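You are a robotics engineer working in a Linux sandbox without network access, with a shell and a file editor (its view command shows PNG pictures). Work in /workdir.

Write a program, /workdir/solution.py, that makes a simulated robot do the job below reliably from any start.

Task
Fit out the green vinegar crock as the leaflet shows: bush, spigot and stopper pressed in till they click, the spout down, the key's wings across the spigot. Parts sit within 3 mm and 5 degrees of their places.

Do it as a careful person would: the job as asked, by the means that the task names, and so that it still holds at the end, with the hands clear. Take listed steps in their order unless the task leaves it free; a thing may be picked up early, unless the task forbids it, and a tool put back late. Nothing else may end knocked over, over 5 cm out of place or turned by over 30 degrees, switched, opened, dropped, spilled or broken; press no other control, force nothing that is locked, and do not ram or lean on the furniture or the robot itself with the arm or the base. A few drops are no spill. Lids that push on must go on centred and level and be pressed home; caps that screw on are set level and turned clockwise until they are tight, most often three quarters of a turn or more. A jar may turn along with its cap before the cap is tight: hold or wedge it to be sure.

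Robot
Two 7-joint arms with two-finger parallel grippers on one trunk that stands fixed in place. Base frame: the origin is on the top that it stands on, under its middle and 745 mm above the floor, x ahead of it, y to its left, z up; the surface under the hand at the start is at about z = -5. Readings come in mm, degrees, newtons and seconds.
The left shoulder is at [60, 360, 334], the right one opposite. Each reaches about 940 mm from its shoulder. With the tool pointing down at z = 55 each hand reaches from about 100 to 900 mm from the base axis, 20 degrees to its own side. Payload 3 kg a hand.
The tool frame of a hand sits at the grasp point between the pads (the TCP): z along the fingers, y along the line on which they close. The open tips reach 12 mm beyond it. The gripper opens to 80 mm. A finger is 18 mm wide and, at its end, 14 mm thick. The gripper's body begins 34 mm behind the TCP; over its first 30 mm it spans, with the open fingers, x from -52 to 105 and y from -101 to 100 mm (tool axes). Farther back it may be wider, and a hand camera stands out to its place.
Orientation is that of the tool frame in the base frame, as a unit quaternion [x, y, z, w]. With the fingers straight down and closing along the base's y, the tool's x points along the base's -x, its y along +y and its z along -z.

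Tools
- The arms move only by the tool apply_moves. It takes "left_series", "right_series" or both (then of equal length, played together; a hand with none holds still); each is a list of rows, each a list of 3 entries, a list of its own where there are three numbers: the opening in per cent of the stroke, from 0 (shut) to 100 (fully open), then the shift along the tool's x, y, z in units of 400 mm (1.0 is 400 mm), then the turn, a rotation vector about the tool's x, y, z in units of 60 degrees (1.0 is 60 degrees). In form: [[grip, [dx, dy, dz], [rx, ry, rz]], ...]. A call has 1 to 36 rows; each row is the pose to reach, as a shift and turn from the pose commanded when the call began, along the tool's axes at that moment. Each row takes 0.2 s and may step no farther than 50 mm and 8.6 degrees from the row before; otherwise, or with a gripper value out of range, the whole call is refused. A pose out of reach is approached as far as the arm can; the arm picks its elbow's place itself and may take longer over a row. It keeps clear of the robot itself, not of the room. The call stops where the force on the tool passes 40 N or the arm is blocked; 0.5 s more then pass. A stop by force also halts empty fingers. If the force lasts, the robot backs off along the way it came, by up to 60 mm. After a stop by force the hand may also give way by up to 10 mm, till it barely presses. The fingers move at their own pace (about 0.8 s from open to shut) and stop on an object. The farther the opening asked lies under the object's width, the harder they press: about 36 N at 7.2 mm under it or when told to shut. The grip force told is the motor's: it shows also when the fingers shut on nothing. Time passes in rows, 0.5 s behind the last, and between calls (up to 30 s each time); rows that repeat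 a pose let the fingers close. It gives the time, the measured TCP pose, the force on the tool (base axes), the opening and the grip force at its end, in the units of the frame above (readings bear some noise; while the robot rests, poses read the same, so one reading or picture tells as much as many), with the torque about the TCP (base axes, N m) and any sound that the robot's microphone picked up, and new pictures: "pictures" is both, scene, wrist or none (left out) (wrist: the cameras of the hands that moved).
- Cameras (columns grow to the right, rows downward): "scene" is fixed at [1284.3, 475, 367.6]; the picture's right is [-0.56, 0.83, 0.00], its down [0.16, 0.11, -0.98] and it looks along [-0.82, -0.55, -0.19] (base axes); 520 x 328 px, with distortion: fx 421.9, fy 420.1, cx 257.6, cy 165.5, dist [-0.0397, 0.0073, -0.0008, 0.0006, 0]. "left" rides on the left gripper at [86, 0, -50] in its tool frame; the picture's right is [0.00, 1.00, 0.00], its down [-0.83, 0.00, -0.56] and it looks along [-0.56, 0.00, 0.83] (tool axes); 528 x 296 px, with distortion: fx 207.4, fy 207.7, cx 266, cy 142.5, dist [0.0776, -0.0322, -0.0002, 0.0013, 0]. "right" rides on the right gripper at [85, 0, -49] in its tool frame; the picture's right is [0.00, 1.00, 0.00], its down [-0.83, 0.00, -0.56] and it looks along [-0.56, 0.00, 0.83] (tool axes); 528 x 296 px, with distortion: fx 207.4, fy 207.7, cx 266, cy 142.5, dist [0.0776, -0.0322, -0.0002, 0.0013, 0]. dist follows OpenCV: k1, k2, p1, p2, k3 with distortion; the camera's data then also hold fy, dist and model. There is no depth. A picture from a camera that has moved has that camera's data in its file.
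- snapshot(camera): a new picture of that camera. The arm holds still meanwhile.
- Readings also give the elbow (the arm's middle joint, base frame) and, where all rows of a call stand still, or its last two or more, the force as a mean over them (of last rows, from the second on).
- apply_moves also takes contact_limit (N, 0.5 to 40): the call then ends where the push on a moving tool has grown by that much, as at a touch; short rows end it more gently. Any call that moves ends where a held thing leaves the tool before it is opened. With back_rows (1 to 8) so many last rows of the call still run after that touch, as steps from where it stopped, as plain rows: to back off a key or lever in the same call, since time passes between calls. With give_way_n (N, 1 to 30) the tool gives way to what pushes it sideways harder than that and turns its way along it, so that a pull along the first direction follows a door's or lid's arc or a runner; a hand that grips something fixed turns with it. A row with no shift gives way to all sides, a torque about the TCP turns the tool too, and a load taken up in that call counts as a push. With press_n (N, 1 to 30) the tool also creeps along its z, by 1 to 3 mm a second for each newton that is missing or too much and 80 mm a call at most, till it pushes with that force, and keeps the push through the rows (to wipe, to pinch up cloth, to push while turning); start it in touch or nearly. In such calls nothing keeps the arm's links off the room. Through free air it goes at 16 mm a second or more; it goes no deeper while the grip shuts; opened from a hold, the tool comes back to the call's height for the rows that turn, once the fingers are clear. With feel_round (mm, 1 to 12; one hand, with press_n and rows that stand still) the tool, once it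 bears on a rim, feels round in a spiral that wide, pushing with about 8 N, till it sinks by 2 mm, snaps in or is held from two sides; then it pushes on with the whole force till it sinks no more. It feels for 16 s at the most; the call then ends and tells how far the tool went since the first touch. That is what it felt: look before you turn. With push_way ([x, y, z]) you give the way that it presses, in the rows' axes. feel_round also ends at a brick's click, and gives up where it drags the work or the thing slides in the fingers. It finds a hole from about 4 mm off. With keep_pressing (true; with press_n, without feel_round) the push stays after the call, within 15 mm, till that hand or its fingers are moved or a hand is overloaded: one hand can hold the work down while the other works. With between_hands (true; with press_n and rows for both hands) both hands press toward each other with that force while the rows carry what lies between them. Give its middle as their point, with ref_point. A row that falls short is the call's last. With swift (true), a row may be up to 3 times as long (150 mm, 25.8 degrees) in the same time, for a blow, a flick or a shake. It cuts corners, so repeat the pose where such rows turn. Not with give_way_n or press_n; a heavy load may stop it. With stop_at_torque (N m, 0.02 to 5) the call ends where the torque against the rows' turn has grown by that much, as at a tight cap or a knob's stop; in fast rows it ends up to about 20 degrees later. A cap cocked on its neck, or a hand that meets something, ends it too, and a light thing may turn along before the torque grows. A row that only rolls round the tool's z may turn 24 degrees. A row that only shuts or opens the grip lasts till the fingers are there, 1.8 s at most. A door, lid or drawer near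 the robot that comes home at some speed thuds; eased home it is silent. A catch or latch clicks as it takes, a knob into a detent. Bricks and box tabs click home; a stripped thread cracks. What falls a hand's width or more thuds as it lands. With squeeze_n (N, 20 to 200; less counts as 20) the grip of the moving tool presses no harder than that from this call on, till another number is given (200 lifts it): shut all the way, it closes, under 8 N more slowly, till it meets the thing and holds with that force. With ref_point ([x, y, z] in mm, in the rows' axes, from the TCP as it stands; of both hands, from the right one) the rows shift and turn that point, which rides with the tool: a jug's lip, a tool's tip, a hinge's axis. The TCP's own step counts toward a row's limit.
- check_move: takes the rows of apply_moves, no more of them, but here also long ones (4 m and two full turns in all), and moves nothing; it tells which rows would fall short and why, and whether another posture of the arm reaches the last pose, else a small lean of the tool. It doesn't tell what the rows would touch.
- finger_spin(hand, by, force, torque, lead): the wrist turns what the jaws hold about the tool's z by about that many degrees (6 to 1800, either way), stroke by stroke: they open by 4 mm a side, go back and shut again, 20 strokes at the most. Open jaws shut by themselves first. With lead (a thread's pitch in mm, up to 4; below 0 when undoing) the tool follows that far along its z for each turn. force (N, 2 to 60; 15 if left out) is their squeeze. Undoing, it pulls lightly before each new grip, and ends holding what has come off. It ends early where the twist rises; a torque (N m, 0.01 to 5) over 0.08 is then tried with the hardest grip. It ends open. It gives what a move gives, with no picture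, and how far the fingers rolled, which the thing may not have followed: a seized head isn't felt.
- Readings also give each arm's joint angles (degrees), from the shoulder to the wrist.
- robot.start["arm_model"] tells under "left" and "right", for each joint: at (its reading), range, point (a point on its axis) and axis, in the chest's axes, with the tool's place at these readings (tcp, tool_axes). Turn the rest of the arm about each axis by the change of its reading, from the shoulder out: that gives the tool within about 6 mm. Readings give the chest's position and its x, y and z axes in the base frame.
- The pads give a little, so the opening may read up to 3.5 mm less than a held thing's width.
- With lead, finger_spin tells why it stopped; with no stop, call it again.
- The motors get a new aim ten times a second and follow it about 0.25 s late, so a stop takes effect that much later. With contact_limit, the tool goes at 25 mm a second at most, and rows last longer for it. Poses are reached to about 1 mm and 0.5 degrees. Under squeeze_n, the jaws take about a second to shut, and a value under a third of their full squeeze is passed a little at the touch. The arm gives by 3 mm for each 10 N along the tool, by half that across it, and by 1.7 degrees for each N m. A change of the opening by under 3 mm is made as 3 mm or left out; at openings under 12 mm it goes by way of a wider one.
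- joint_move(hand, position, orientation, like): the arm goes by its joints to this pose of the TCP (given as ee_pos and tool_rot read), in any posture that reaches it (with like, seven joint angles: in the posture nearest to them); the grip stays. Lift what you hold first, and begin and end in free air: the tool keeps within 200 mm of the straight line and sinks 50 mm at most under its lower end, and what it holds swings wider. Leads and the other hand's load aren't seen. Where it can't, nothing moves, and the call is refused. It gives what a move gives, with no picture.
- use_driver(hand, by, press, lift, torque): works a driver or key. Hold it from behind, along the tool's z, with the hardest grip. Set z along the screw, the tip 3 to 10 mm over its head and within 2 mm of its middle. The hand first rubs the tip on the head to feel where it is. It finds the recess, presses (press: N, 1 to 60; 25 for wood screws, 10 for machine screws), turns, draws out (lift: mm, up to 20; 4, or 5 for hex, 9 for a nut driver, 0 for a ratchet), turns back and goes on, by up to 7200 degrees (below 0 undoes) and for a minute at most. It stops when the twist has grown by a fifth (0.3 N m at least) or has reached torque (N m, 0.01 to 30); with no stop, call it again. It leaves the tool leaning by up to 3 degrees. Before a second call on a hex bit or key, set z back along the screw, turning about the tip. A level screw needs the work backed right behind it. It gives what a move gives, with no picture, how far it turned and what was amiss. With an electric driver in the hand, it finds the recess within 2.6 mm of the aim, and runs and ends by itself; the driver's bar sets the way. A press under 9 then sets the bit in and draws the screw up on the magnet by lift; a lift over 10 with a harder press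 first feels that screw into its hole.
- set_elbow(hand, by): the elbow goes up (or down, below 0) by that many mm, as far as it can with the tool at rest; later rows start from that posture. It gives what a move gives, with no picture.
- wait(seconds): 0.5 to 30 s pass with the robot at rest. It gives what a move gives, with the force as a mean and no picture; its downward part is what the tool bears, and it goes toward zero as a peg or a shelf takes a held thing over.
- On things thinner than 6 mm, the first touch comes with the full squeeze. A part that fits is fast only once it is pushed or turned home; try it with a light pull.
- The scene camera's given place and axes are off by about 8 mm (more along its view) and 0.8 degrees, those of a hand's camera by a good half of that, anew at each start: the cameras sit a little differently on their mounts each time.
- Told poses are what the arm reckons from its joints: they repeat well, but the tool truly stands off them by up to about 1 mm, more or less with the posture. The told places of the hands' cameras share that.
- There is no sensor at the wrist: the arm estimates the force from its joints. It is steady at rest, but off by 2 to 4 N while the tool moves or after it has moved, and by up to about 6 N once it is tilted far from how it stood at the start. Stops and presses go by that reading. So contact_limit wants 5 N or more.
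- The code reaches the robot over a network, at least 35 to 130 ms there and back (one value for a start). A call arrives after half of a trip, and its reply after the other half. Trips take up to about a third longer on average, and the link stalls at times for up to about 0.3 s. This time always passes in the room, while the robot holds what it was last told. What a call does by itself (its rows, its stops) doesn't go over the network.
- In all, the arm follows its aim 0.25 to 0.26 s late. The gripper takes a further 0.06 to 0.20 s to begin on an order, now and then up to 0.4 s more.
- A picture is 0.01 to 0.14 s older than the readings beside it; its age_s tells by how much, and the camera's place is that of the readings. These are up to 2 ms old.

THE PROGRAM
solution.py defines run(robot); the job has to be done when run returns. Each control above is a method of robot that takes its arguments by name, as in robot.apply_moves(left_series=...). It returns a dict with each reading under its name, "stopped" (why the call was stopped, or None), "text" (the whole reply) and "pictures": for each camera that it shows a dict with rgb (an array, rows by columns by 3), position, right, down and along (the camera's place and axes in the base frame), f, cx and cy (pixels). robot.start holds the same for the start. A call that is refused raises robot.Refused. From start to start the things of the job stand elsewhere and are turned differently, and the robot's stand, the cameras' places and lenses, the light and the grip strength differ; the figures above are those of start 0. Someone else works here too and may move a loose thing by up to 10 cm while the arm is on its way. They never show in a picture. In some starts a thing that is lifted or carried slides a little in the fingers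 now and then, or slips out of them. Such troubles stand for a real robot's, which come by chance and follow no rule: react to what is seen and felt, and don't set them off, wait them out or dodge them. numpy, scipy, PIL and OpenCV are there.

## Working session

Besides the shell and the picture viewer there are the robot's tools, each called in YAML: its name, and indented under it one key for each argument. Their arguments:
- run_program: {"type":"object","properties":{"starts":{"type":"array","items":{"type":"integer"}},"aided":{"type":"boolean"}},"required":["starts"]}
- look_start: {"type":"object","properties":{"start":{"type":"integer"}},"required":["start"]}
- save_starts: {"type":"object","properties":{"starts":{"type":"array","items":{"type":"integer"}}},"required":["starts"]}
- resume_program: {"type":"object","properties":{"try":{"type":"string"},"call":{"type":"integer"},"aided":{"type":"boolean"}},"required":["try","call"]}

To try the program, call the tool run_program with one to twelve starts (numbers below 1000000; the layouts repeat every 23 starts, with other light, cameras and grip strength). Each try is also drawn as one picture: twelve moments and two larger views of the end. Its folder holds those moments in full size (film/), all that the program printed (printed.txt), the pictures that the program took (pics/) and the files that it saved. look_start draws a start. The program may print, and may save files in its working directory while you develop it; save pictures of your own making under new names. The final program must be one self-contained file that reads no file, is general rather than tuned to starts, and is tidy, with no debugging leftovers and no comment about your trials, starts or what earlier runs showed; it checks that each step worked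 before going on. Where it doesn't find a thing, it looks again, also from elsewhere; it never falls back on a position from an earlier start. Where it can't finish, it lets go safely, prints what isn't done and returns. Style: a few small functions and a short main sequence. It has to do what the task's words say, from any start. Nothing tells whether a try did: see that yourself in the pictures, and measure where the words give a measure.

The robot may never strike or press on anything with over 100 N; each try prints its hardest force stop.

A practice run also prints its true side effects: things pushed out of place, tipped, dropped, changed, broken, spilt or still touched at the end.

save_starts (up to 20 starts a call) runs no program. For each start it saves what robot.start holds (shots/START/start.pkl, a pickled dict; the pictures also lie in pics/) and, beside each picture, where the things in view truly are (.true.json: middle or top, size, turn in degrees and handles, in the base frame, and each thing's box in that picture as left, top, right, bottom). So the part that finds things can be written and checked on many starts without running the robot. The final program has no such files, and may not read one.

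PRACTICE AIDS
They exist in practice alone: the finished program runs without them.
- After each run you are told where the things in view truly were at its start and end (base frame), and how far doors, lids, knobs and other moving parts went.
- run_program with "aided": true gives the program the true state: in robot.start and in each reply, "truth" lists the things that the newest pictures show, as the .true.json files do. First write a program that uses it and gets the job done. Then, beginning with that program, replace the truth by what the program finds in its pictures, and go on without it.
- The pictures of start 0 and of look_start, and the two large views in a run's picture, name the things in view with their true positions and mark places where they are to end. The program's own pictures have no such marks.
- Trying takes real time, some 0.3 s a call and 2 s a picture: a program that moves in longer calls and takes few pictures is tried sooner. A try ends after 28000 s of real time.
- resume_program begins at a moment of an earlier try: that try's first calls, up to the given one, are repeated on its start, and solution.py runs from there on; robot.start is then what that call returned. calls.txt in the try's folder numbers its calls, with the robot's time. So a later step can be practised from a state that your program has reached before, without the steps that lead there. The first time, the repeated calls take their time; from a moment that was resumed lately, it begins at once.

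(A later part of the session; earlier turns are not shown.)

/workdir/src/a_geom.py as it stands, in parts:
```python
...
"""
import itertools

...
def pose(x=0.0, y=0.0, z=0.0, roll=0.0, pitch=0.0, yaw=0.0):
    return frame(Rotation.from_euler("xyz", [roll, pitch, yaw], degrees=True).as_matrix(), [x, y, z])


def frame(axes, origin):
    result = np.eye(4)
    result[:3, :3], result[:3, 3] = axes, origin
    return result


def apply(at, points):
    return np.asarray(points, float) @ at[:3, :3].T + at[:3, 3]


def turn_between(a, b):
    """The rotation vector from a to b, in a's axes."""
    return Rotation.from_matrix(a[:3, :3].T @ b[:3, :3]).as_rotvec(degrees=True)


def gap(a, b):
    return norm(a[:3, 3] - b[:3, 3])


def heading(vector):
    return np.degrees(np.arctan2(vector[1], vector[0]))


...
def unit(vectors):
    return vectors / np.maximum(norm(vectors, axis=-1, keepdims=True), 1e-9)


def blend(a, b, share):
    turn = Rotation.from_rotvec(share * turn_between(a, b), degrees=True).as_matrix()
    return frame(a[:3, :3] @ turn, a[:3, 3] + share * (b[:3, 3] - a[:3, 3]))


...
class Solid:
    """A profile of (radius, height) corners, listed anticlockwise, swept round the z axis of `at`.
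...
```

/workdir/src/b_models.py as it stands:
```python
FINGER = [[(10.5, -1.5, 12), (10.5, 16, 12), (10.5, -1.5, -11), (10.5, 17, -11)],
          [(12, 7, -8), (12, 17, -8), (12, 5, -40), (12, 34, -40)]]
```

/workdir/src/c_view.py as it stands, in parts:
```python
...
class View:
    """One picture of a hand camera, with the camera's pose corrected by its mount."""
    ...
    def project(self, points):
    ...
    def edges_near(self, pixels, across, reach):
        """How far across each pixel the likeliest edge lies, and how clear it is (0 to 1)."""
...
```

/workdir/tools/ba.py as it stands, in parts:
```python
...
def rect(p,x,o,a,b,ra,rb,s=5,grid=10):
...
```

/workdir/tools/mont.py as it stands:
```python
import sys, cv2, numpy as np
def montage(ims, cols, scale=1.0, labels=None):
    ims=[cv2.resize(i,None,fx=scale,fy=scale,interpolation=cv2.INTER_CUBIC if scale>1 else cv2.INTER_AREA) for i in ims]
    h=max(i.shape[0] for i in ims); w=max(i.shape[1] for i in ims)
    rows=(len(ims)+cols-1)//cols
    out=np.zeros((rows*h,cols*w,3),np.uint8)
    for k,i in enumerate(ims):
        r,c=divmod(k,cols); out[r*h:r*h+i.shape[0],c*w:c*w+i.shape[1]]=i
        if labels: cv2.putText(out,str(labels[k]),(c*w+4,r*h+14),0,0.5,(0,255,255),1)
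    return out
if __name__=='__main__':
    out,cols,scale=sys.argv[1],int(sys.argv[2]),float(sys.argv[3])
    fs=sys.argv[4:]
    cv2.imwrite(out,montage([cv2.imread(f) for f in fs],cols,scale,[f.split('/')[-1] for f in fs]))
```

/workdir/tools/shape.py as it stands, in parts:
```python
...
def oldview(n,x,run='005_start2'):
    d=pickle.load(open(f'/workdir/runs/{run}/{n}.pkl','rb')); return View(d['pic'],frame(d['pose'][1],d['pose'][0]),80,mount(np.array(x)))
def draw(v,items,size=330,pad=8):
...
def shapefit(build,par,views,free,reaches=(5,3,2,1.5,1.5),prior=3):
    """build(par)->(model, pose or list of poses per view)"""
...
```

View /workdir/v/a.png

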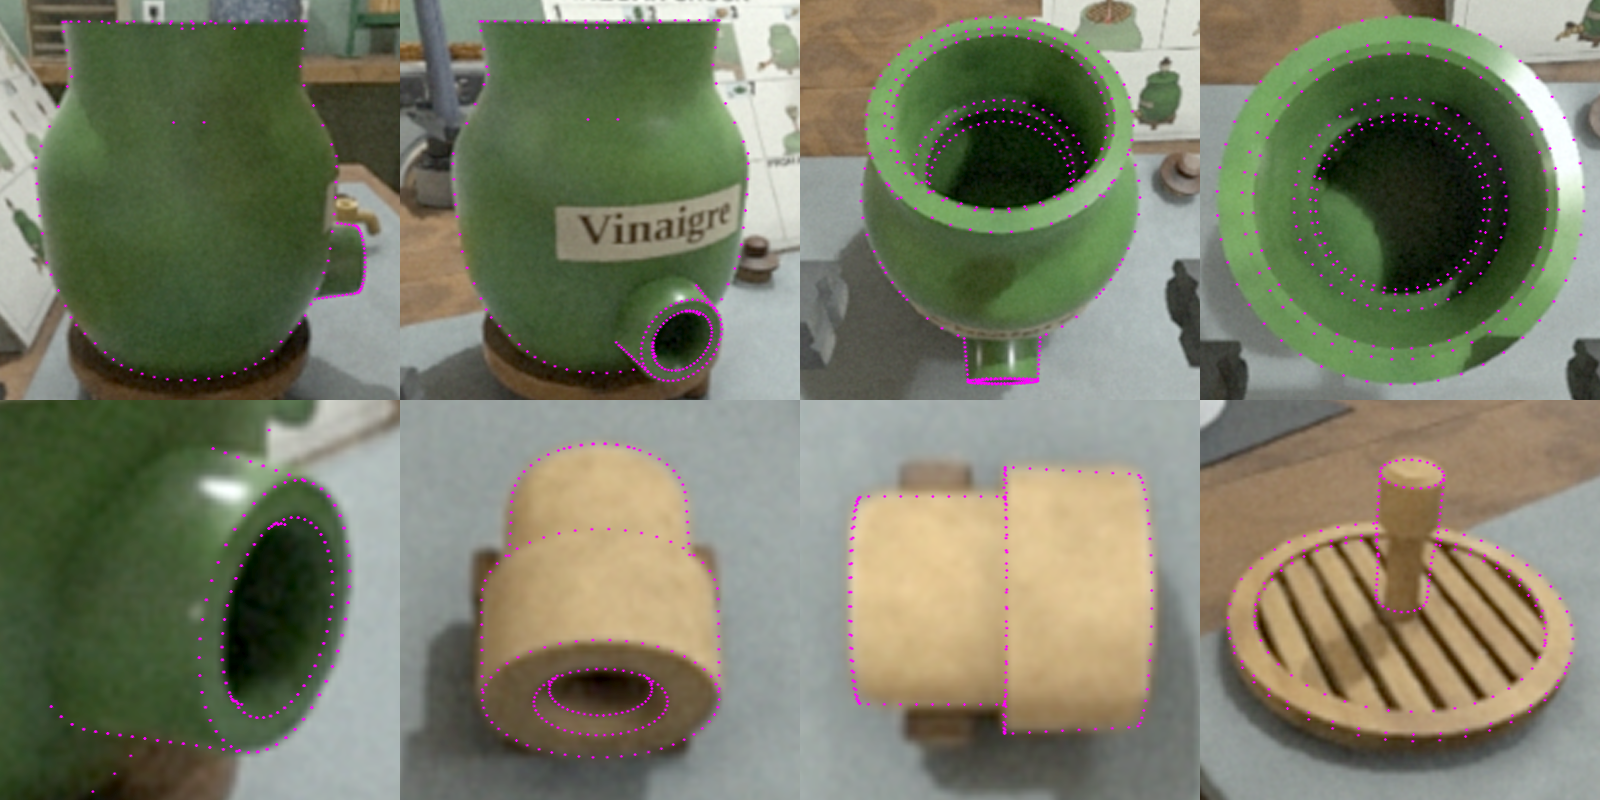

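```bash
cd /workdir && cat > src/e_arm.py <<'EOF'
# ---------------------------------------------------------------- moving

TRAVEL_Z = 410
HAND = np.array([(x, y, z, 12) for x in (-20, 20) for y in range(-90, 91, 30) for z in (-46, -88)]
                + [(-40, 0, -46, 12), (-40, 0, -88, 12), (86, 0, -54, 21), (55, 0, -75, 18)]
                + [(0, 0, z, 56) for z in (-140, -200, -260)], float)


class Trouble(Exception):
    """A step did not go as it should."""


class Arm:
    def __init__(self, robot, side):
        self.robot, self.side, self.reply = robot, side, robot.start
        self.mount, self.grip = pose(), self.read("gripper_width")
        model = robot.start["arm_model"][side]
        chest = frame(np.transpose(robot.start["chest axes"]), robot.start["chest position"])
        self.zero, self.limits = np.array(model["at"]), np.transpose(model["range"]) + [[6], [-6]]
        self.pivots, self.axes = apply(chest, model["point"]), unit(np.array(model["axis"]) @ chest[:3, :3].T)
        self.tip = chest @ frame(np.transpose(model["tool_axes"]), model["tcp"])
        self.shoulder = self.pivots[0]

    def read(self, name):
        return np.array(self.reply[f"{self.side}_{name}"], float)

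    @property
    def tool(self):
        return frame(Rotation.from_quat(self.read("tool_rot")).as_matrix(), self.read("ee_pos"))

    def forward(self, joints):
        """The tool's pose and the joints' pivots and axes at these joint angles."""
        link, pivots, axes = np.eye(4), [], []
        turns = Rotation.from_rotvec(self.axes * (joints - self.zero)[:, None], degrees=True).as_matrix()
        for pivot, axis, turn in zip(self.pivots, self.axes, turns):
            pivots.append(apply(link, pivot))
            axes.append(link[:3, :3] @ axis)
            link = link @ frame(turn, pivot - turn @ pivot)
        return link @ self.tip, np.array(pivots), np.array(axes)

    def solve(self, goal, joints=None):
        """Joint angles with the elbow up that reach the goal, near the given ones if any; else None."""
        if joints is None:
            joints = self.zero.copy()
            swing = heading(goal[:3, 3] - self.shoulder) - heading(self.tip[:3, 3] - self.shoulder)
            joints[0] += swing * self.axes[0, 2]
            joints[6] += (heading(goal[:3, 1]) - heading(self.tip[:3, 1]) - swing) * self.axes[6, 2]
            joints[6] -= 360 * round((joints[6] - self.limits[:, 6].mean()) / 360)
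        for _ in range(40):
            tool, pivots, axes = self.forward(joints)
            error = np.r_[goal[:3, 3] - tool[:3, 3], 4 * tool[:3, :3] @ turn_between(tool, goal)]
            if norm(error) < 0.5:
                return joints if joints[3] > 36 else None
            rates = np.r_[np.radians(np.cross(axes, tool[:3, 3] - pivots)).T, 4 * axes.T] * [1, 1, 0.3, 1, 1, 1, 1]
            step = rates.T @ np.linalg.solve(rates @ rates.T + 0.05 * np.eye(6), error) * [1, 1, 0.3, 1, 1, 1, 1]
            joints = np.clip(joints + step / max(1, abs(step).max() / 15), *self.limits)
        return None

    def spheres(self, tool, joints, opening):
        """Rows of x, y, z and radius that cover the hand and the arm."""
        fingers = [(0, side * (opening / 2 + y), z, r) for side in (1, -1) for y, z, r in ((7, 2, 10), (14, -20, 14))]
        hand = np.r_[HAND, fingers]
        _, pivots, axes = self.forward(joints)
        links = np.r_[np.linspace(pivots[1], pivots[3], 5), np.linspace(pivots[3], pivots[4], 6),
                      [pivots[4] + 70 * axes[5], pivots[4] - 70 * axes[5]]]
        return np.r_[np.c_[apply(tool, hand[:, :3]), hand[:, 3]], np.c_[links, np.full(len(links), 65)]]

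    def move(self, *goals, grip=None, step=45, rest=0, **options):
        """Go through the poses in straight lines; tells why it stopped early, if it did."""
        self.grip = self.grip if grip is None else grip
        path = []
        for a, b in zip((self.tool, *goals), goals):
            count = int(max(gap(a, b) / step, norm(turn_between(a, b)) / 7.5)) + 1
            path += [blend(a, b, (i + 1) / count) for i in range(count)]
        path += [path[-1] if path else self.tool] * rest
        for first in range(0, len(path), 36):
            start = self.tool if first == 0 else path[first - 1]
            rows = [[float(np.clip(self.grip / 0.8, 0, 100)), ((inv(start) @ goal)[:3, 3] / 400).round(6).tolist(),
                     (turn_between(start, goal) / 60).round(6).tolist()] for goal in path[first:first + 36]]
            self.reply = self.robot.apply_moves(**{f"{self.side}_series": rows}, **options)
            if self.reply["stopped"]:
                return self.reply["stopped"]
        return None

    def reach(self, *goals, **options):
        """Move through free air and make sure that the hand got there."""
        stopped = self.move(*goals, **options)
        if not stopped and 0.8 < gap(self.tool, goals[-1]) < 25:
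            stopped = self.move(goals[-1], rest=1)
        if stopped or gap(self.tool, goals[-1]) > 4:
            raise Trouble(stopped or f"the {self.side} hand fell short by {gap(self.tool, goals[-1]):.0f} mm")

    def above(self, at):
        """The upright pose at travelling height over this one, drawn into easy reach."""
        out = (at[:3, 3] - self.shoulder)[:2]
        x, y = self.shoulder[:2] + unit(out) * np.clip(norm(out), 330, 730)
        return pose(x, y, TRAVEL_Z, roll=180, yaw=heading(at[:3, 1]) + 90)

    def way_up(self, at):
        high = self.above(at)
        half = blend(at, high, 0.4)
        half[:3, 3] = [*at[:2, 3], max(at[2, 3], (at[2, 3] + high[2, 3]) / 2)]
        return [half, high] if self.solve(half) is not None else [high]

    def travel(self, goal, **options):
        """Go up, across and down to the goal."""
        up, down = self.way_up(self.tool), self.way_up(goal)[::-1]
        first, last = self.solve(up[-1], self.read("joint angles")), self.solve(down[0], self.solve(goal))
        if first is None or last is None:
            raise Trouble(f"the {self.side} arm finds no way")
        across = [self.forward(joints)[0] for joints in np.linspace(first, last, int(abs(last - first).max() / 20) + 2)]
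        self.reach(*up, *map(self.above, across[1:-1]), *down, goal, **options)

    def look(self):
        picture = self.robot.snapshot(camera=self.side)["pictures"][self.side]
        return View(picture, self.tool, float(self.read("gripper_width")), self.mount)


EOF
cat > src/z_dbg.py <<'EOF'

# ---- development harness (never part of the final program)
import pickle as _pk, traceback as _tb, re as _re
class _Spy:
    def __init__(s, r): s.r=r; s.start=r.start; s.Refused=r.Refused; s.n=0; s.log=open('log.txt','w'); s.truth={}; s.see(r.start); s.last=r.start
    def see(s, rep):
        for t in rep.get('truth') or []: s.truth[t['name'].split()[-1]]=t
    def __getattr__(s, name):
        f=getattr(s.r,name)
        def call(**k):
            rep=f(**k); s.n+=1; s.see(rep)
            side='left' if 'left_series' in k or 'left' in (k.get('hand'),k.get('camera')) else 'right'
            o={a:(np.round(b,2).tolist() if isinstance(b,list) else b) for a,b in k.items() if 'series' not in a}
            line=f'{s.n} {name} {side} {o}'
            if side+'_ee_pos' in rep:
                s.last=rep
                line+=f" t={rep['t']} p={rep[side+'_ee_pos']} F={rep[side+'_wrist_force']} w={rep[side+'_gripper_width']}/{rep[side+'_gripper_force']} q={np.round(rep[side+'_joint angles']).astype(int).tolist()}"
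            extra=[l for l in rep['text'].split('\n') if not _re.match(r't:|left_|right_|chest|taken|\w+ joints allow',l)]
            s.log.write(line+' '+' | '.join(extra)+'\n'); s.log.flush()
            if name=='snapshot':
                _pk.dump(dict(pic=rep['pictures'][k['camera']],truth=rep.get('truth'),side=side,last={a:b for a,b in s.last.items() if a not in('pictures','truth')}),open(f'{side[0]}_{s.n:03d}.pkl','wb'))
            return rep
        return call
def note(*a):
    _spy.log.write('# '+' '.join(str(np.round(x,2)) if isinstance(x,(np.ndarray,float,np.floating)) else str(x) for x in a)+'\n'); _spy.log.flush()
_run=run
def run(robot):
    global _spy
    _spy=_Spy(robot)
    np.set_printoptions(suppress=True,linewidth=200)
    try: _run(_spy)
    except Exception: print(_tb.format_exc()[-900:])
EOF
cat > t1.py <<'EOF'
DOWN=pose(roll=180)
def run(robot):
    L,R=Arm(robot,'left'),Arm(robot,'right'); T=dict(robot.truth)
    yaw=T['crock']['yaw']-90; z0=T['crock']['foot_top_z'][0]
    C=pose(*T['crock']['centre'][:2],z0,yaw=yaw)@pose(-8.5)
    foot=lambda n,y=0: pose(*T[n]['centre'][:2],z0,yaw=y)
    park={'left':pose(430,520,420,roll=180,yaw=180),'right':pose(400,-540,420,roll=180,yaw=180)}
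    jobs=[('bush',R,pose(*T['bush']['centre'],yaw=yaw)@pose(1),pose(13,pitch=25)@DOWN,C@pose(97,0,80),[1,0,0],18),
     ('spigot',L,pose(*T['spigot']['centre'][:2],z0+32,yaw=yaw)@pose(-21),pose(30,0,2)@DOWN,C@pose(113,0,80),[1,0,0],26),
     ('key',L,foot('key',T['key']['yaw']-90),pose(z=36)@DOWN,C@pose(143,0,74),[0,0,1],22),
     ('grate',R,foot('grate',180),pose(z=43)@DOWN,C@pose(0,0,153,yaw=180),[0,0,1],60),
     ('lid',L,foot('lid',180),pose(z=36)@DOWN,C@pose(0,0,202,yaw=180),[0,0,1],10),
     ('cup',R,foot('cup',180),pose(z=56)@DOWN,C@pose(0,0,215,yaw=180),[0,0,1],30),
     ('stopper',L,foot('stopper',0),pose(z=34)@DOWN,C@pose(0,0,266,yaw=0),[0,0,1],18)]
    for A in (L,R): A.travel(park[A.side])
    for name,A,at,g,seat,way,depth in jobs:
        note('=====',name); B=R if A is L else L; s=1 if A is L else -1
        G=at@g
        A.travel(pose(z=130)@G,grip=80); A.look(); A.reach(pose(z=60)@G,rest=1); A.look()
        A.reach(pose(z=25)@G,grip=60); A.move(G,contact_limit=8); A.move(grip=0,rest=5,squeeze_n=40); A.look()
        A.reach(pose(z=50)@G,step=15); A.look()
        # show to the other camera
        for k,y in enumerate((180,180-s*60)):
            show=pose(560,40*s,420,roll=180,yaw=y)
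            A.travel(show) if k==0 else A.reach(show)
            if k==0: B.travel(pose(560,-s*200,400,yaw=-90*s)@pose(pitch=20)@DOWN); B.reach(pose(560,-s*150,350,yaw=-90*s)@pose(pitch=55)@DOWN,step=25)
            B.move(rest=1); B.look()
        B.reach(pose(560,-s*250,400,yaw=-90*s)@pose(pitch=20)@DOWN); B.travel(park[B.side])
        w=seat[:3,:3]@way; S=seat@g; pre=pose(*(w*(depth+8)))@S
        A.travel(pose(z=70)@pre); A.move(rest=1); A.look(); A.reach(pose(z=30)@pre,rest=1); A.look(); A.reach(pre,step=15,rest=1); A.look()
        rep=lambda m: note(m,'left over',(inv(S)@A.tool)[:3,3]@S[:3,:3].T@seat[:3,:3],'F',A.read('wrist_force')@seat[:3,:3])
        A.move(pose(*(-w*6))@S,contact_limit=7,step=3); rep('touch'); A.look()
        pw=list(-w@A.tool[:3,:3])
        if (A.tool[:3,3]-S[:3,3])@w>depth-5: A.move(rest=10,press_n=8,feel_round=4,push_way=pw); rep('feel')
        if name in('bush','spigot','stopper'):
            for f in (10,15,20,25):
                A.move(rest=8,press_n=f,push_way=pw); rep(f'press {f}'); clicked='click' in A.reply['text']; A.look(); note(robot.truth['crock']['centre'],robot.truth[name]['centre'])
                if clicked: break
        A.move(grip=float(A.read('gripper_width'))+16,rest=4); A.reach(pose(*(w*10))@pose(z=70)@A.tool,step=15); A.move(grip=80,rest=3); A.look()
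        note(robot.truth[name],robot.truth['crock'])
        A.travel(park[A.side])
EOF
cat > mk.sh <<'EOF'
#!/bin/bash
cd /workdir; cat src/a_geom.py src/b_models.py src/c_view.py src/e_arm.py "$@" src/z_dbg.py > solution.py; python3 -m py_compile solution.py
EOF
chmod +x mk.sh; ./mk.sh t1.py
```

```text
(no output)
```

run_program:
  starts: [3]
  aided: true

```text
start 3: the program ran to its end; ended at 566 s after 337 calls; force stops 0; side effects: none; picture: runs/006_start3/film.png
truly, at the start (base frame, mm): spigot key middle [631.0, 295.0, 27.0], turned 114.0 degrees; round wooden grate middle [326.0, -362.0, 31.0], turned 0.0 degrees; stoneware lid middle [493.0, 315.0, 25.0], turned -11.0 degrees; filling cup middle [417.0, -389.0, 37.0], turned -79.0 degrees; cork bush middle [561.0, -264.0, 27.0], turned 83.0 degrees; boxwood spigot middle [622.0, 141.0, 34.0], turned 83.0 degrees; knobbed stopper middle [420.0, 180.0, 24.0], turned -144.0 degrees; stoneware crock middle [470.0, -51.0, 110.0], turned 83.0 degrees; leaflet middle [229.0, 221.0, 126.0], turned 77.0 degrees
truly, at the end (base frame, mm): spigot key middle [593.0, 6.0, 13.0], turned 112.0 degrees; round wooden grate middle [618.0, -75.0, 31.0], turned -171.0 degrees; stoneware lid middle [627.0, -108.0, 37.0], turned 127.0 degrees; filling cup middle [557.0, -122.0, 20.0], turned 155.0 degrees; cork bush middle [500.0, -52.0, 85.0], turned 84.0 degrees; boxwood spigot middle [539.0, -57.0, 80.0], turned 84.0 degrees; knobbed stopper middle [203.0, -305.0, 11.0], turned -76.0 degrees
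truly, parts that move: brown carton left bottom flap turns from 90 (shut) to 0 (open) degrees: 0 at the start, 0 to 0 on the way, 0 at the end; brown carton front bottom flap turns from 90 (shut) to 0 (open) degrees: 0 at the start, 0 to 0 on the way, 0 at the end; brown carton back bottom flap turns from 90 (shut) to 0 (open) degrees: 0 at the start, 0 to 0 on the way, 0 at the end; brown carton right bottom flap turns from 90 (shut) to 0 (open) degrees: -0 at the start, -0 to -0 on the way, -0 at the end
```

```bash
cd /workdir; awk '/===== key/{exit} {print}' runs/006_start3/log.txt | grep -E '^#|press_n|contact_limit|squeeze' | sed -E 's/ q=\[[^]]*\]//; s/apply_moves //; s/, .push_way.: \[[^]]*\]//' | cut -c1-420
```

```text
# ===== bush
9 right {'contact_limit': 8} t=20.0 p=[575.7, -266.3, 26.6] F=[0.8, 0.5, -0.6] w=60.1/0.1 
10 right {'squeeze_n': 40} t=22.0 p=[574.9, -266.3, 26.6] F=[0.1, -1.0, -0.7] w=31.2/41.0 
37 right {'contact_limit': 7} t=67.0 p=[572.7, -64.3, 85.0] F=[2.2, 1.4, 0.5] w=31.2/41.0 stopped in row 11 (right hand): the force on the tool changed by as much as was asked; the commanded pose now lies on the row's line, as far along as the tool got
# touch left over [ 2.06 -0.68  0.  ] F [2.01 1.66 0.5 ]
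39 right {'press_n': 10} t=69.3 p=[572.4, -64.6, 85.5] F=[10.4, 0.9, -2.6] w=31.2/41.1 
# press 10 left over [ 1.79 -1.02  0.5 ] F [10.21  2.16 -2.6 ]
# [470.0, -51.0, 110.0] [558.0, -62.0, 86.0]
41 right {'press_n': 15} t=71.6 p=[570.0, -64.3, 87.0] F=[15.0, -1.3, -0.5] w=31.2/41.3 heard: snap
# press 15 left over [-0.62 -1.01  2.  ] F [15.05  0.54 -0.5 ]
# [468.0, -51.0, 111.0] [555.0, -62.0, 87.0]
43 right {'press_n': 20} t=73.9 p=[559.4, -62.8, 86.1] F=[12.6, -0.3, -1.6] w=31.2/41.3 
# press 20 left over [-11.33  -0.82   1.1 ] F [12.54  1.24 -1.6 ]
# [457.0, -49.0, 111.0] [545.0, -61.0, 87.0]
45 right {'press_n': 25} t=76.2 p=[537.9, -60.9, 87.3] F=[12.3, -2.8, -3.2] w=31.2/41.2 
# press 25 left over [-32.9   -1.55   2.3 ] F [12.55 -1.28 -3.2 ]
# [436.0, -47.0, 111.0] [523.0, -58.0, 88.0]
# {'name': 'cork bush', 'centre': [524.0, -59.0, 85.0], 'size': [32.0, 32.0, 34.0], 'yaw': 82.0, 'tilt': 90, 'foot_top_z': [69.0, 101.0]} {'name': 'stoneware crock', 'centre': [437.0, -47.0, 110.0], 'size': [162.0, 210.0, 177.0], 'yaw': 82.0, 'tilt': 90, 'foot_top_z': [5.0, 215.0]}
# ===== spigot
60 left {'contact_limit': 8} t=105.2 p=[631.0, 140.0, 38.6] F=[1.3, -0.4, 1.2] w=60.1/0.0 
61 left {'squeeze_n': 40} t=107.6 p=[630.9, 139.8, 39.1] F=[1.8, -0.1, 0.4] w=25.0/40.6 
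89 left {'contact_limit': 7} t=155.8 p=[597.7, -66.4, 87.3] F=[1.6, -0.3, 0.2] w=25.0/40.9 
# touch left over [-5.88  0.28  0.3 ] F [ 1.62 -0.1   0.2 ]
91 left {'press_n': 10} t=158.1 p=[589.9, -66.5, 86.9] F=[2.7, -2.6, 0.6] w=25.0/40.6 
# press 10 left over [-13.6   -0.77  -0.1 ] F [ 3.   -2.25  0.6 ]
# [437.0, -47.0, 110.0] [581.0, -65.0, 82.0]
93 left {'press_n': 15} t=160.4 p=[572.5, -63.4, 86.8] F=[2.4, -2.5, 0.4] w=25.0/41.1 
# press 15 left over [-31.25   0.18  -0.2 ] F [ 2.69 -2.19  0.4 ]
# [437.0, -47.0, 110.0] [563.0, -62.0, 82.0]
95 left {'press_n': 20} t=162.7 p=[564.6, -60.1, 88.6] F=[16.1, -2.7, 0.0] w=25.0/41.0 
# press 20 left over [-39.5   2.5   1.6] F [16.31 -0.72  0.  ]
# [430.0, -44.0, 111.0] [555.0, -59.0, 84.0]
97 left {'press_n': 25} t=165.0 p=[546.3, -57.7, 88.9] F=[13.8, -3.5, -0.7] w=25.0/41.2 
# press 25 left over [-57.95   2.65   1.9 ] F [14.12 -1.79 -0.7 ]
# [411.0, -42.0, 111.0] [537.0, -57.0, 84.0]
# {'name': 'boxwood spigot', 'centre': [538.0, -56.0, 81.0], 'size': [25.0, 35.0, 93.0], 'yaw': 84.0, 'tilt': 92, 'foot_top_z': [61.0, 100.0]} {'name': 'stoneware crock', 'centre': [412.0, -42.0, 110.0], 'size': [162.0, 210.0, 177.0], 'yaw': 84.0, 'tilt': 90, 'foot_top_z': [5.0, 215.0]}
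```

```bash
cd /workdir && python3 tools/ba.py runs/006_start3; grep -E '=====|snapshot' runs/006_start3/log.txt | awk '{ if ($1=="#") printf "\n%s:",$3; else printf " %s%s",substr($3,1,1),$1}'; echo; grep squeeze runs/006_start3/log.txt | sed -E 's/.* w=/w=/'; grep -E 'heard|slid|slip|left the' runs/006_start3/log.txt | sed -E 's/ .*\] / /' | head -20
```

```text
90 1881 med 0.25 x [-17.     0.46  -8.05  -0.28   0.29  -0.38] sd [4.   5.94 7.55 0.07 0.07 0.09]
14 247 med 0.29 x [-9.634e+01 -3.180e+01 -7.050e+00 -3.500e-01  7.000e-02  2.500e-01] sd [124.16  29.08  29.53   0.23   0.32   0.41]
24 524 med 0.25 x [-29.56 -15.12  -9.98  -0.45   0.23  -0.67] sd [ 5.26 15.85 22.7   0.11  0.18  0.21]

bush: r5 r7 r11 r14 l22 l25 r31 r34 r36 r38 r40 r42 r44 r46 r51
spigot: l56 l58 l62 l64 r72 r76 l84 l86 l88 l90 l92 l94 l96 l98 l103
key: l109 l112 l116 l118 r127 r131 l139 l141 l144 l146 l150
grate: r155 r157 r162 r164 l172 l175 r182 r184 r186 r188 r194
lid: l199 l201 l205 l208 r216 r220 l228 l231 l233 l235 l241
cup: r246 r248 r252 r254 l261 l264 r271 r273 r275 r277 r282
stopper: l287 l290 l294 l297 r305 r308 l316 l318 l320 l322 l324 l326 l328 l330 l335
w=31.2/41.0 q=[30, 40, -22, 111, 24, 59, -181] 
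w=25.0/40.6 q=[23, 38, -2, 112, 2, 31, -167] 
w=38.0/40.8 q=[14, 33, -7, 120, 8, 27, -154] 
w=16.1/39.9 q=[-74, -49, 106, 168, 96, 47, -59] 
w=34.3/40.7 q=[1, 20, 4, 148, -6, 12, 10] 
w=41.1/41.3 q=[-111, -23, 120, 157, 62, 22, -49] 
w=21.1/40.5 q=[36, 17, -7, 154, 12, 10, -162] 
41 heard: snap
278 heard: thud
331 heard: thudTraceback (most recent call last):
  File "/workdir/tools/ba.py", line 51, in <module>
    if pics: calib(pics); calib(pics[::2]); calib(pics[1::2])
             ~~~~~^^^^^^
  File "/workdir/tools/ba.py", line 29, in calib
    m=[a for a,b in bf.knnMatch(F[i][1],F[j][1],2) if a.distance<0.7*b.distance]
             ^^^
ValueError: not enough values to unpack (expected 2, got 1)
```

```bash
cd /workdir && cat >> src/c_view.py <<'EOF'
def nudge(change):
    return frame(Rotation.from_rotvec(change[3:], degrees=True).as_matrix(), change[:3])


def fit_edges(sets, moved, spread, reach, start):
    """The change that best lays edges onto the pictures' edges, and the share of edges that then agree.

    `sets` holds (view, points, directions); `moved(change)` is the points' pose; `spread` is how large each
    of the six changes is likely to be.
    """
    found = []
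    for view, points, along in sets:
        at = moved(start)
        pixels, across = view.project(apply(at, points)), view.across(apply(at, points), along @ at[:3, :3].T)
        shift, clarity = view.edges_near(pixels, across, reach)
        found.append((view, points, across, (pixels * across).sum(1) + shift, clarity))

    def misses(change):
        at = moved(change)
        return np.concatenate([(view.project(apply(at, points)) * across).sum(1) - aim
                               for view, points, across, aim, _ in found])

    clarity, change, spread = np.concatenate([f[-1] for f in found]), np.array(start), np.maximum(spread, 1e-4)
    for _ in range(3):
        miss = misses(change)
        rates = np.array([(misses(change + 0.01 * e) - miss) / 0.01 for e in np.eye(6)])
        weight = clarity / (1 + (3 * miss / reach) ** 2)
        change -= np.linalg.solve((rates * weight) @ rates.T + np.diag(spread ** -2.0),
                                  (rates * weight) @ miss + change / spread ** 2)
    return change, (clarity * (abs(misses(change)) < 0.8)).mean()


def find_mount(views):
    """How the camera truly sits on the hand, from the outline of the finger pads."""
    corners = np.array([[(x, side * (views[0].opening / 2 + y), z) for x, y, z in PAD] for side in (1, -1)])
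    shares = np.linspace(0.2, 0.8, 8)[:, None, None, None]
    points = (corners[:, :-1] + shares * np.diff(corners, axis=1)).reshape(-1, 3)
    along = unit(np.diff(corners, axis=1) + 0 * shares).reshape(-1, 3)
    hand = frame(Rotation.from_matrix([(inv(v.at) @ v.tool)[:3, :3] for v in views]).mean().as_matrix(),
                 np.mean([(inv(v.at) @ v.tool)[:3, 3] for v in views], 0))
    bare = [copy.copy(view) for view in views]
    for view in bare:
        view.at, view.clear = pose(), np.ones_like(view.clear)
    tries = []
    for start in itertools.product((-6, 0, 6), (-6, 0, 6), (-6, 0, 6), [0], [0], [0.0]):
        for reach in (10, 6, 3, 1.5):
            start, agree = fit_edges([(view, points, along) for view in bare], lambda c: inv(nudge(c)) @ hand,
                                     [5, 5, 5, 0.08, 0.08, 0.3], reach, np.array(start))
        tries.append((agree, start))
    agree, change = max(tries, key=lambda t: t[0])
    return nudge(change), agree, change


EOF
sed -i 's/^import itertools/import copy\nimport itertools/' src/a_geom.py
cat >> tools/shape.py <<'EOF'
def load(run,n,mt=None):
    d=pickle.load(open(glob.glob(f'/workdir/runs/{run}*/?_{n:03d}.pkl')[0],'rb')); s=d['side']; l=d['last']
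    v=View(d['pic'],frame(Rotation.from_quat(l[s+'_tool_rot']).as_matrix(),l[s+'_ee_pos']),l[s+'_gripper_width'],mt[s] if mt else pose())
    v.side=s; v.n=n; v.truth={t['name'].split()[-1]:t for t in d['truth'] or []}; return v
EOF
cat > tools/m2.py <<'EOF'
from shape import *
xl=[3.3,-2.2,7.6,-0.92,-0.02,0.18]; xr=[-0.38,0.79,-6.82,-0.16,-0.06,0.3]
v=oldview('r_bush_0',xr)
Rr=[(990,48),(1072,49),(1130,152),(1080,234),(1012,233)]; Ll=[(412,52),(332,52),(279,156),(330,237),(397,236)]
for a,b in zip(Rr,Ll):
    t=(np.array([a,b])+0.5)/3.5-0.5+[70,190]
    s=least_squares(lambda p:(v.project(apply(v.tool,[p,p*[1,-1,1]]))-t).ravel(),np.array([0,45,0.])); print(s.x.round(1),s.fun.round(1))
EOF
cd tools; python3 m2.py
```

```text
[14.4 36.2  4.8] [-0.   0.3 -0.  -0.3]
[17.4 44.2  2.5] [-0.   0.1 -0.  -0.1]
[ 16.7  44.7 -10.2] [-0.   0.3 -0.  -0.3]
[ 12.1  38.2 -16.3] [-0.   0.2 -0.  -0.3]
[ 11.8  31.5 -16.2] [-0.   0.3 -0.  -0.3]
```

```bash
cd /workdir && cat > tools/m2.py <<'EOF'
from shape import *
import shape
xl=[3.3,-2.2,7.6,-0.92,-0.02,0.18]; xr=[-0.38,0.79,-6.82,-0.16,-0.06,0.3]
v=oldview('r_bush_0',xr)
Rr=[(990,48),(1072,49),(1130,152),(1080,234),(1012,233)]; Ll=[(412,52),(332,52),(279,156),(330,237),(397,236)]
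PAD=[]
for a,b,x in zip(Rr,Ll,(9,9,9,-9,-9)):
    t=(np.array([a,b])+0.5)/3.5-0.5+[70,190]
    s=least_squares(lambda p:(v.project(apply(v.tool,[[x,*p],[x,-p[0],p[1]]]))-t).ravel(),np.array([45,0.])); PAD.append((x,round(s.x[0]-40,1),round(s.x[1],1)))
print(np.array(PAD).tolist()); shape.PAD=PAD
np.set_printoptions(suppress=True,precision=2)
for n in ('r_bush_0','r_cup_1','r_top_1','l_spigot_6','l_lid_0'): print(n,find_mount([oldview(n,np.zeros(6))])[1:])
for n in (5,7,51,155,246,11,14,31,162,254,56,58,109,199,64,118,297):
    v=load('006',n); print(v.side,n,v.opening,find_mount([v])[1:])
A=[]
for s in range(26):
    d=pickle.load(open(f'/workdir/shots/{s}/start.pkl','rb')); row=[]
    for h in ('left','right'):
        v=View(d['pictures'][h],frame(Rotation.from_quat(d[h+'_tool_rot']).as_matrix(),d[h+'_ee_pos']),d[h+'_gripper_width']); m,a,c=find_mount([v]); row.append(np.r_[c,a])
    A.append(row)
A=np.array(A); print(A.mean(0),A.std(0),A.min(0),A.max(0),sep='\n')
EOF
cd tools; time python3 m2.py
```

```text
[[9.0, -1.2, 9.3], [9.0, 9.4, 9.4], [9.0, 9.5, -5.3], [-9.0, 8.6, -5.2], [-9.0, 0.0, -5.3]]
r_bush_0 (np.float32(0.9197774), array([-0.62,  1.15, -6.81,  0.  ,  0.01,  0.29]))
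r_cup_1 (np.float32(0.984375), array([-0.38,  1.22, -7.95,  0.  ,  0.01,  0.27]))
r_top_1 (np.float32(0.9370993), array([-0.86,  1.26, -7.05,  0.  ,  0.01,  0.35]))
l_spigot_6 (np.float32(0.83575654), array([-0.19, -0.17,  8.38,  0.01, -0.  , -0.06]))
l_lid_0 (np.float32(0.92342013), array([-0.15, -0.21,  8.36,  0.01, -0.01, -0.01]))
right 5 80.1 (np.float32(0.7840243), array([ 4.54, -2.64, 11.24,  0.01,  0.  ,  0.03]))
right 7 80.1 (np.float32(0.8157884), array([ 4.75, -2.97, 11.46,  0.02,  0.  ,  0.04]))
right 51 80.1 (np.float32(0.8782494), array([ 4.53, -2.84, 11.44,  0.02,  0.  , -0.01]))
right 155 80.1 (np.float32(0.90625), array([ 4.7 , -3.07, 10.84,  0.01,  0.01,  0.1 ]))
right 246 80.1 (np.float32(0.67578924), array([ 4.52, -2.95, 11.43,  0.01,  0.  ,  0.09]))
right 11 31.2 (np.float32(0.7207326), array([ 4.79, -3.17, 10.76,  0.01, -0.  , -0.04]))
right 14 31.2 (np.float32(0.7623456), array([ 4.74, -2.86, 11.02,  0.01,  0.  , -0.02]))
right 31 31.2 (np.float32(0.6210232), array([ 4.87, -2.78, 10.58,  0.  ,  0.01,  0.09]))
right 162 16.1 (np.float32(0.5526812), array([ 4.58, -2.7 , 10.34,  0.01, -0.  , -0.07]))
right 254 41.1 (np.float32(0.6875), array([ 4.61, -2.59, 10.91,  0.01,  0.01,  0.13]))
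left 56 80.1 (np.float32(0.54202175), array([ 6.4 ,  4.67,  1.77, -0.  ,  0.01,  0.16]))
left 58 80.1 (np.float32(0.91022086), array([-1.57,  4.68,  9.43,  0.01,  0.01,  0.1 ]))
left 109 80.1 (np.float32(0.8757498), array([-1.17,  4.57,  9.35,  0.01,  0.01,  0.13]))
left 199 80.1 (np.float32(0.921875), array([-1.15,  4.93,  9.39,  0.01,  0.  ,  0.17]))
left 64 25.0 (np.float32(0.7639611), array([-1.44,  4.79,  8.84,  0.01,  0.  ,  0.02]))
left 118 38.0 (np.float32(0.8267826), array([-1.28,  4.82,  9.1 ,  0.  ,  0.  ,  0.13]))
left 297 21.1 (np.float32(0.578125), array([-1.08,  4.56,  8.87,  0.01,  0.  , -0.01]))
[[-1.27 -0.47  2.39  0.01 -0.   -0.05  0.8 ]
 [ 1.37  0.05  0.25  0.01 -0.   -0.02  0.79]]
[[2.86 2.86 4.7  0.   0.01 0.23 0.12]
 [2.69 2.84 5.09 0.   0.01 0.21 0.1 ]]
[[-7.17 -7.11 -5.22  0.   -0.02 -0.66  0.49]
 [-4.18 -4.89 -9.43 -0.   -0.02 -0.6   0.64]]
[[ 2.69  5.37 10.41  0.02  0.01  0.29  0.98]
 [ 6.12  6.51 11.62  0.02  0.01  0.29  0.97]]
real	0m12.924s
user	0m12.973s
sys	0m0.082s
```

```bash
cd /workdir && echo 'PAD = [(9, -1.2, 9.3), (9, 9.4, 9.4), (9, 9.5, -5.3), (-9, 8.6, -5.2), (-9, 0, -5.3)]' >> src/b_models.py && cat > tools/m3.py <<'EOF'
from shape import *
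import ba
mt={'right':find_mount([load('006',n) for n in (5,7,51,155,246)])[0],'left':find_mount([load('006',n) for n in (56,58,109,199)])[0]}
def other(n):
    d=pickle.load(open(glob.glob(f'/workdir/runs/006*/?_{n:03d}.pkl')[0],'rb')); s='left' if d['side']=='right' else 'right'; l=d['last']
    return frame(Rotation.from_quat(l[s+'_tool_rot']).as_matrix(),l[s+'_ee_pos'])
if __name__=='__main__':
  ims=[]
  for n,w,s in ((22,35,5),(72,65,5),(127,25,5),(131,25,5),(172,55,5),(216,65,5),(261,30,5),(305,30,5)):
    v=load('006',n,mt); m=mt[v.side]; x=np.r_[m[:3,3],turn_between(pose(),m)]
    ims.append(ba.rect(v.lens,x,other(n)[:3,3],np.array([-1,0,0.]),np.array([0,0,1.]),(-w,w),(-65,20),s))
  a=np.hstack(ims[:4]); b=np.hstack(ims[4:]); cv2.imwrite('/workdir/v/a.png',np.vstack([np.pad(a,((0,0),(0,b.shape[1]-a.shape[1]),(0,0))),b]))
EOF
cd tools; python3 m3.py
```

```text
(no output)
```

View /workdir/v/a.png

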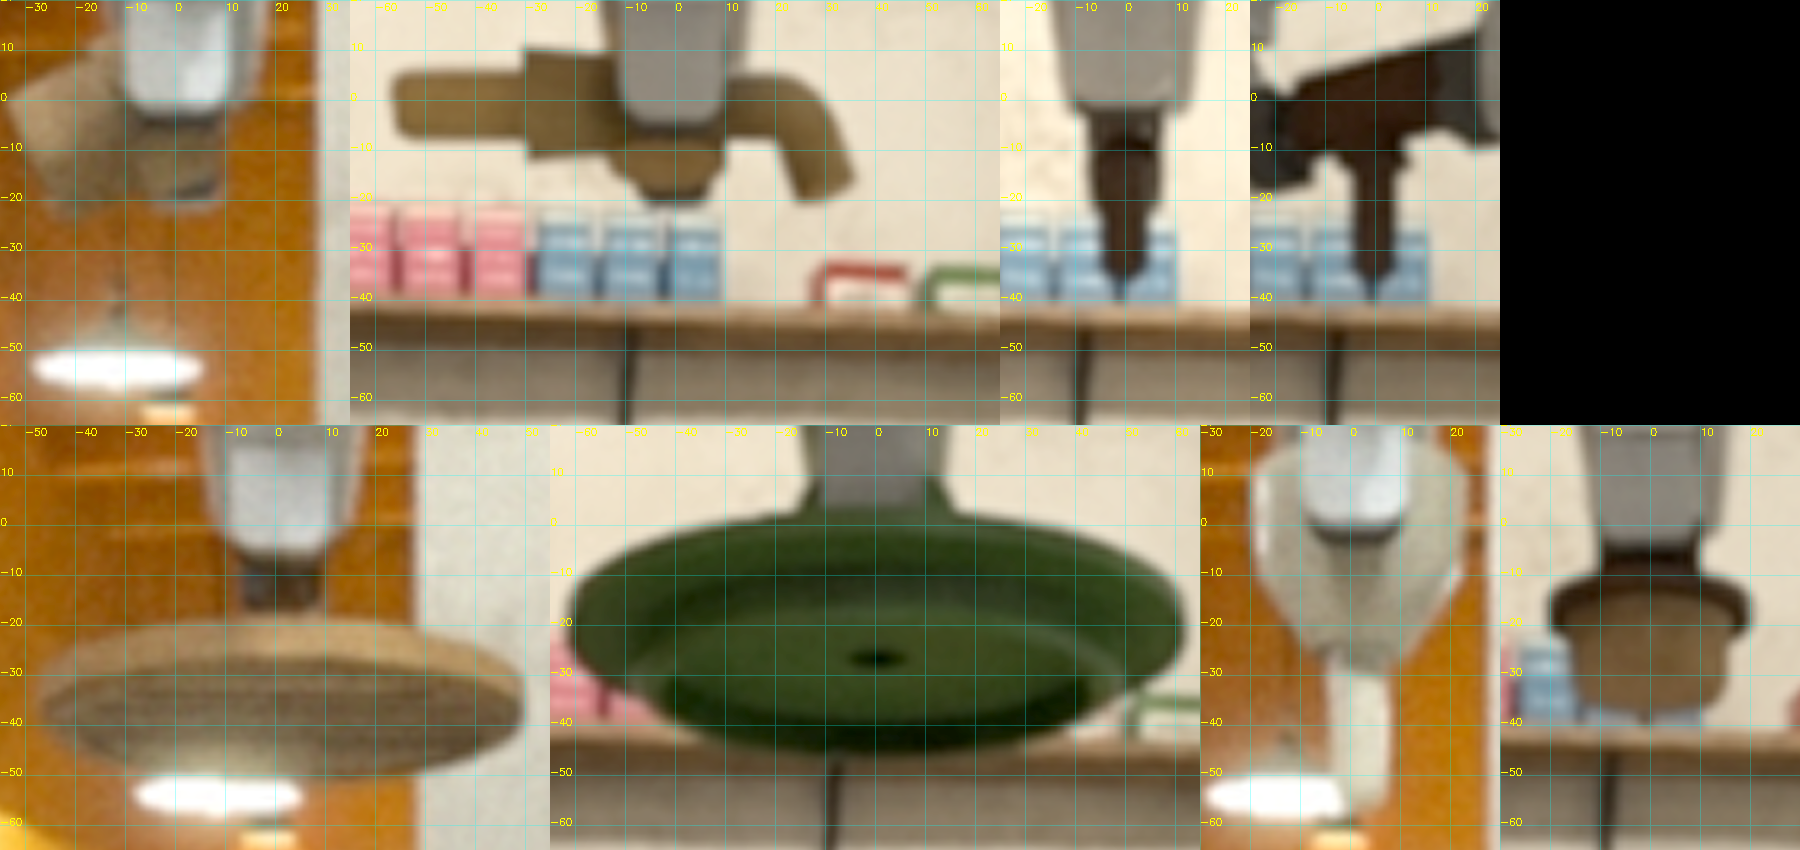

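```bash
cd /workdir && cat > tools/m4.py <<'EOF'
from m3 import *
X=lambda **k: pose(pitch=90,**k); DOWN=pose(roll=180)
S={}
S['spigot']=(lambda g:[Solid('w',[(0,-g.l),(g.rs-1,-g.l),(g.rs,-g.l+1.5),(g.rs,0),(g.rc,0),(g.rc2,20),(0,20)],X()),
   Solid('w',[(0,-g.zb),(g.rb0,-g.zb),(g.rb,g.zt),(g.rm,g.zt),(g.rh,g.zt-2),(g.rh,-8),(0,-8)],pose(g.xb)),
   Solid('w',[(0,40),(g.rp,40),(g.rp,g.xp),(0,g.xp)],X()),Solid('w',[(0,0),(g.rp,0),(g.rp2,g.lp),(0,g.lp)],pose(g.xq,0,-g.zq,pitch=g.aq))],
   dict(l=26,rs=7,rc=11,rc2=9.5,zb=14,rb0=11.5,rb=12.5,zt=15,rm=7,rh=5.3,xb=30,rp=6.5,xp=54,rp2=6,lp=14,xq=56,zq=4,aq=158),(56,58),(62,64),(72,76),pose(30,0,2)@DOWN)
S['key']=(lambda g:[Solid('w',[(0,0),(g.rs-1,0),(g.rs,1.5),(g.rs,g.l),(g.rc,g.l),(g.rc,g.zc),(0,g.zc)]),Solid('w',[(0,g.zw),(g.w,g.zw),(g.w,g.top),(0,g.top)],slab=g.t/g.w)],dict(rs=5,l=22,rc=8,zc=26,zw=26,w=19,t=4.5,top=44),(109,112),(116,118),(127,131),pose(z=36)@DOWN)
S['grate']=(lambda g:[Solid('w',[(g.ri,0),(g.ro-1,0),(g.ro,1.5),(g.ro,g.h),(g.ri,g.h)]),Solid('w',[(0,1),(g.ri,1),(g.ri,7),(g.rs,7),(g.rs,g.z1),(g.rk,g.z2),(g.rk,g.top),(0,g.top)])],dict(ri=41,ro=48,h=8,rs=6,z1=28,z2=32,rk=8,top=52),(155,157),(162,164),(172,175),pose(z=43)@DOWN)
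S['lid']=(lambda g:[Solid('w',[(g.rh,10),(g.ri,10),(g.ri,0),(g.rp,0),(g.rp,g.zf),(g.ro,g.zf),(g.ro,g.ze),(g.rk0,g.zk),(g.rk,g.top),(g.rm,g.top),(g.rh,g.top-2)])],dict(rh=6.3,ri=43,rp=48,zf=10,ro=61,ze=14,rk0=16,zk=24,rk=16,top=40,rm=8.5),(199,201),(205,208),(216,220),pose(z=36)@DOWN)
S['cup']=(lambda g:[Solid('w',[(0,0),(g.rs-1,0),(g.rs,1.5),(g.rs,g.l),(g.rc,g.l),(g.r1,g.z1),(g.ro,g.top),(g.rm,g.top),(g.rh,g.top-2),(g.rh,g.zb),(0,g.zb)])],dict(rs=6,l=28,rc=10,r1=20,z1=46,ro=21,top=64,rm=17.5,rh=15.5,zb=49),(246,248),(252,254),(261,264),pose(z=56)@DOWN)
S['stopper']=(lambda g:[Solid('w',[(0,0),(g.rs-1,0),(g.rs,1.5),(g.rs,g.l),(g.ro,g.l),(g.ro,g.ze),(g.rk0,g.zk),(g.rk,g.z2),(g.rt,g.top),(0,g.top)])],dict(rs=15,l=14,ro=21,ze=18,rk0=9.5,zk=21,rk=10.5,z2=34,rt=7,top=37),(287,290),(294,297),(305,308),pose(z=34)@DOWN)
ims=[]
for name,(mk,par,tb,hd,ot,grasp) in S.items():
    V=[load('006',n,mt) for n in tb+hd+ot]; t=V[0].truth[name]; yaw=t['yaw']-90 if name in('spigot','key') else 0
    base=pose(*t['centre'][:2],5,yaw=yaw)@(pose(-21,0,32) if name=='spigot' else pose())
    par.update({k:0. for k in 'x y z yaw hx hy hz ox oy oz'.split()})
    def build(p):
        g=type('o',(),p); inh=inv(grasp)@pose(g.hx,g.hy,g.hz)
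        return mk(g),[base@pose(g.x,g.y,g.z,yaw=g.yaw)]*2+[v.tool@inh for v in V[2:4]]+[pose(g.ox,g.oy,g.oz)@other(n)@inh for n in ot]
    print(name); par=shapefit(build,par,V,[k for k in par if k!='top'],reaches=(4,3,2,1.5),prior=1); m,ats=build(par)
    ims+=[draw(V[i],[(m,ats[i])],260) for i in (1,3,5)]
cv2.imwrite('/workdir/v/a.png',montage(ims,6))
EOF
cd tools; time python3 m4.py
```

```text
spigot
{'l': 25.3, 'rs': 6.7, 'rc': 10.9, 'rc2': 9.3, 'zb': 11.9, 'rb0': 12.6, 'rb': 12.2, 'zt': 14.2, 'rm': 6.8, 'rh': 5.5, 'xb': 28.2, 'rp': 6.9, 'xp': 54.3, 'rp2': 6.7, 'lp': 13.4, 'xq': 55.9, 'zq': 4.0, 'aq': 160.9, 'x': 1.2, 'y': 0.8, 'z': 1.2, 'yaw': -0.5, 'hx': 0.6, 'hy': -0.2, 'hz': 1.3, 'ox': 0.5, 'oy': 2.3, 'oz': 0.5} med 0.3
key
{'rs': 4.6, 'l': 23.4, 'rc': 8.1, 'zc': 25.3, 'zw': 25.8, 'w': 17.9, 't': 3.1, 'x': 0.6, 'y': -0.2, 'z': -0.2, 'yaw': 0.9, 'hx': -0.0, 'hy': 0.2, 'hz': -0.2, 'ox': 0.6, 'oy': 9.4, 'oz': 3.8} med 0.34
grate
{'ri': 41.4, 'ro': 48.7, 'h': 7.0, 'rs': 6.7, 'z1': 28.3, 'z2': 32.3, 'rk': 9.2, 'x': 1.1, 'y': -0.4, 'z': -0.5, 'yaw': 0.0, 'hx': -0.1, 'hy': 0.5, 'hz': 0.9, 'ox': -1.4, 'oy': 1.3, 'oz': 0.1} med 0.44
lid
{'rh': 5.7, 'ri': 43.7, 'rp': 43.7, 'zf': 13.0, 'ro': 60.9, 'ze': 13.1, 'rk0': 17.8, 'zk': 25.5, 'rk': 15.9, 'rm': 8.2, 'x': -0.6, 'y': -0.1, 'z': 0.7, 'yaw': -0.1, 'hx': 1.2, 'hy': 0.4, 'hz': 1.2, 'ox': 0.6, 'oy': -0.4, 'oz': -1.6} med 0.41
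cup
{'rs': 5.4, 'l': 24.9, 'rc': 6.2, 'r1': 19.5, 'z1': 44.6, 'ro': 21.2, 'rm': 18.1, 'rh': 16.9, 'zb': 47.0, 'x': -0.3, 'y': -0.1, 'z': 0.0, 'yaw': -0.1, 'hx': -0.2, 'hy': 0.1, 'hz': -0.1, 'ox': -2.0, 'oy': 7.8, 'oz': -3.0} med 0.32
stopper
{'rs': 16.2, 'l': 13.3, 'ro': 20.7, 'ze': 17.0, 'rk0': 10.1, 'zk': 21.3, 'rk': 11.1, 'z2': 33.3, 'rt': 5.6, 'x': 1.3, 'y': 0.8, 'z': 3.0, 'yaw': -0.0, 'hx': 0.6, 'hy': 0.3, 'hz': 1.4, 'ox': 0.9, 'oy': 2.9, 'oz': 0.6} med 0.29
real	0m13.230s
user	0m15.776s
sys	0m0.199s
```

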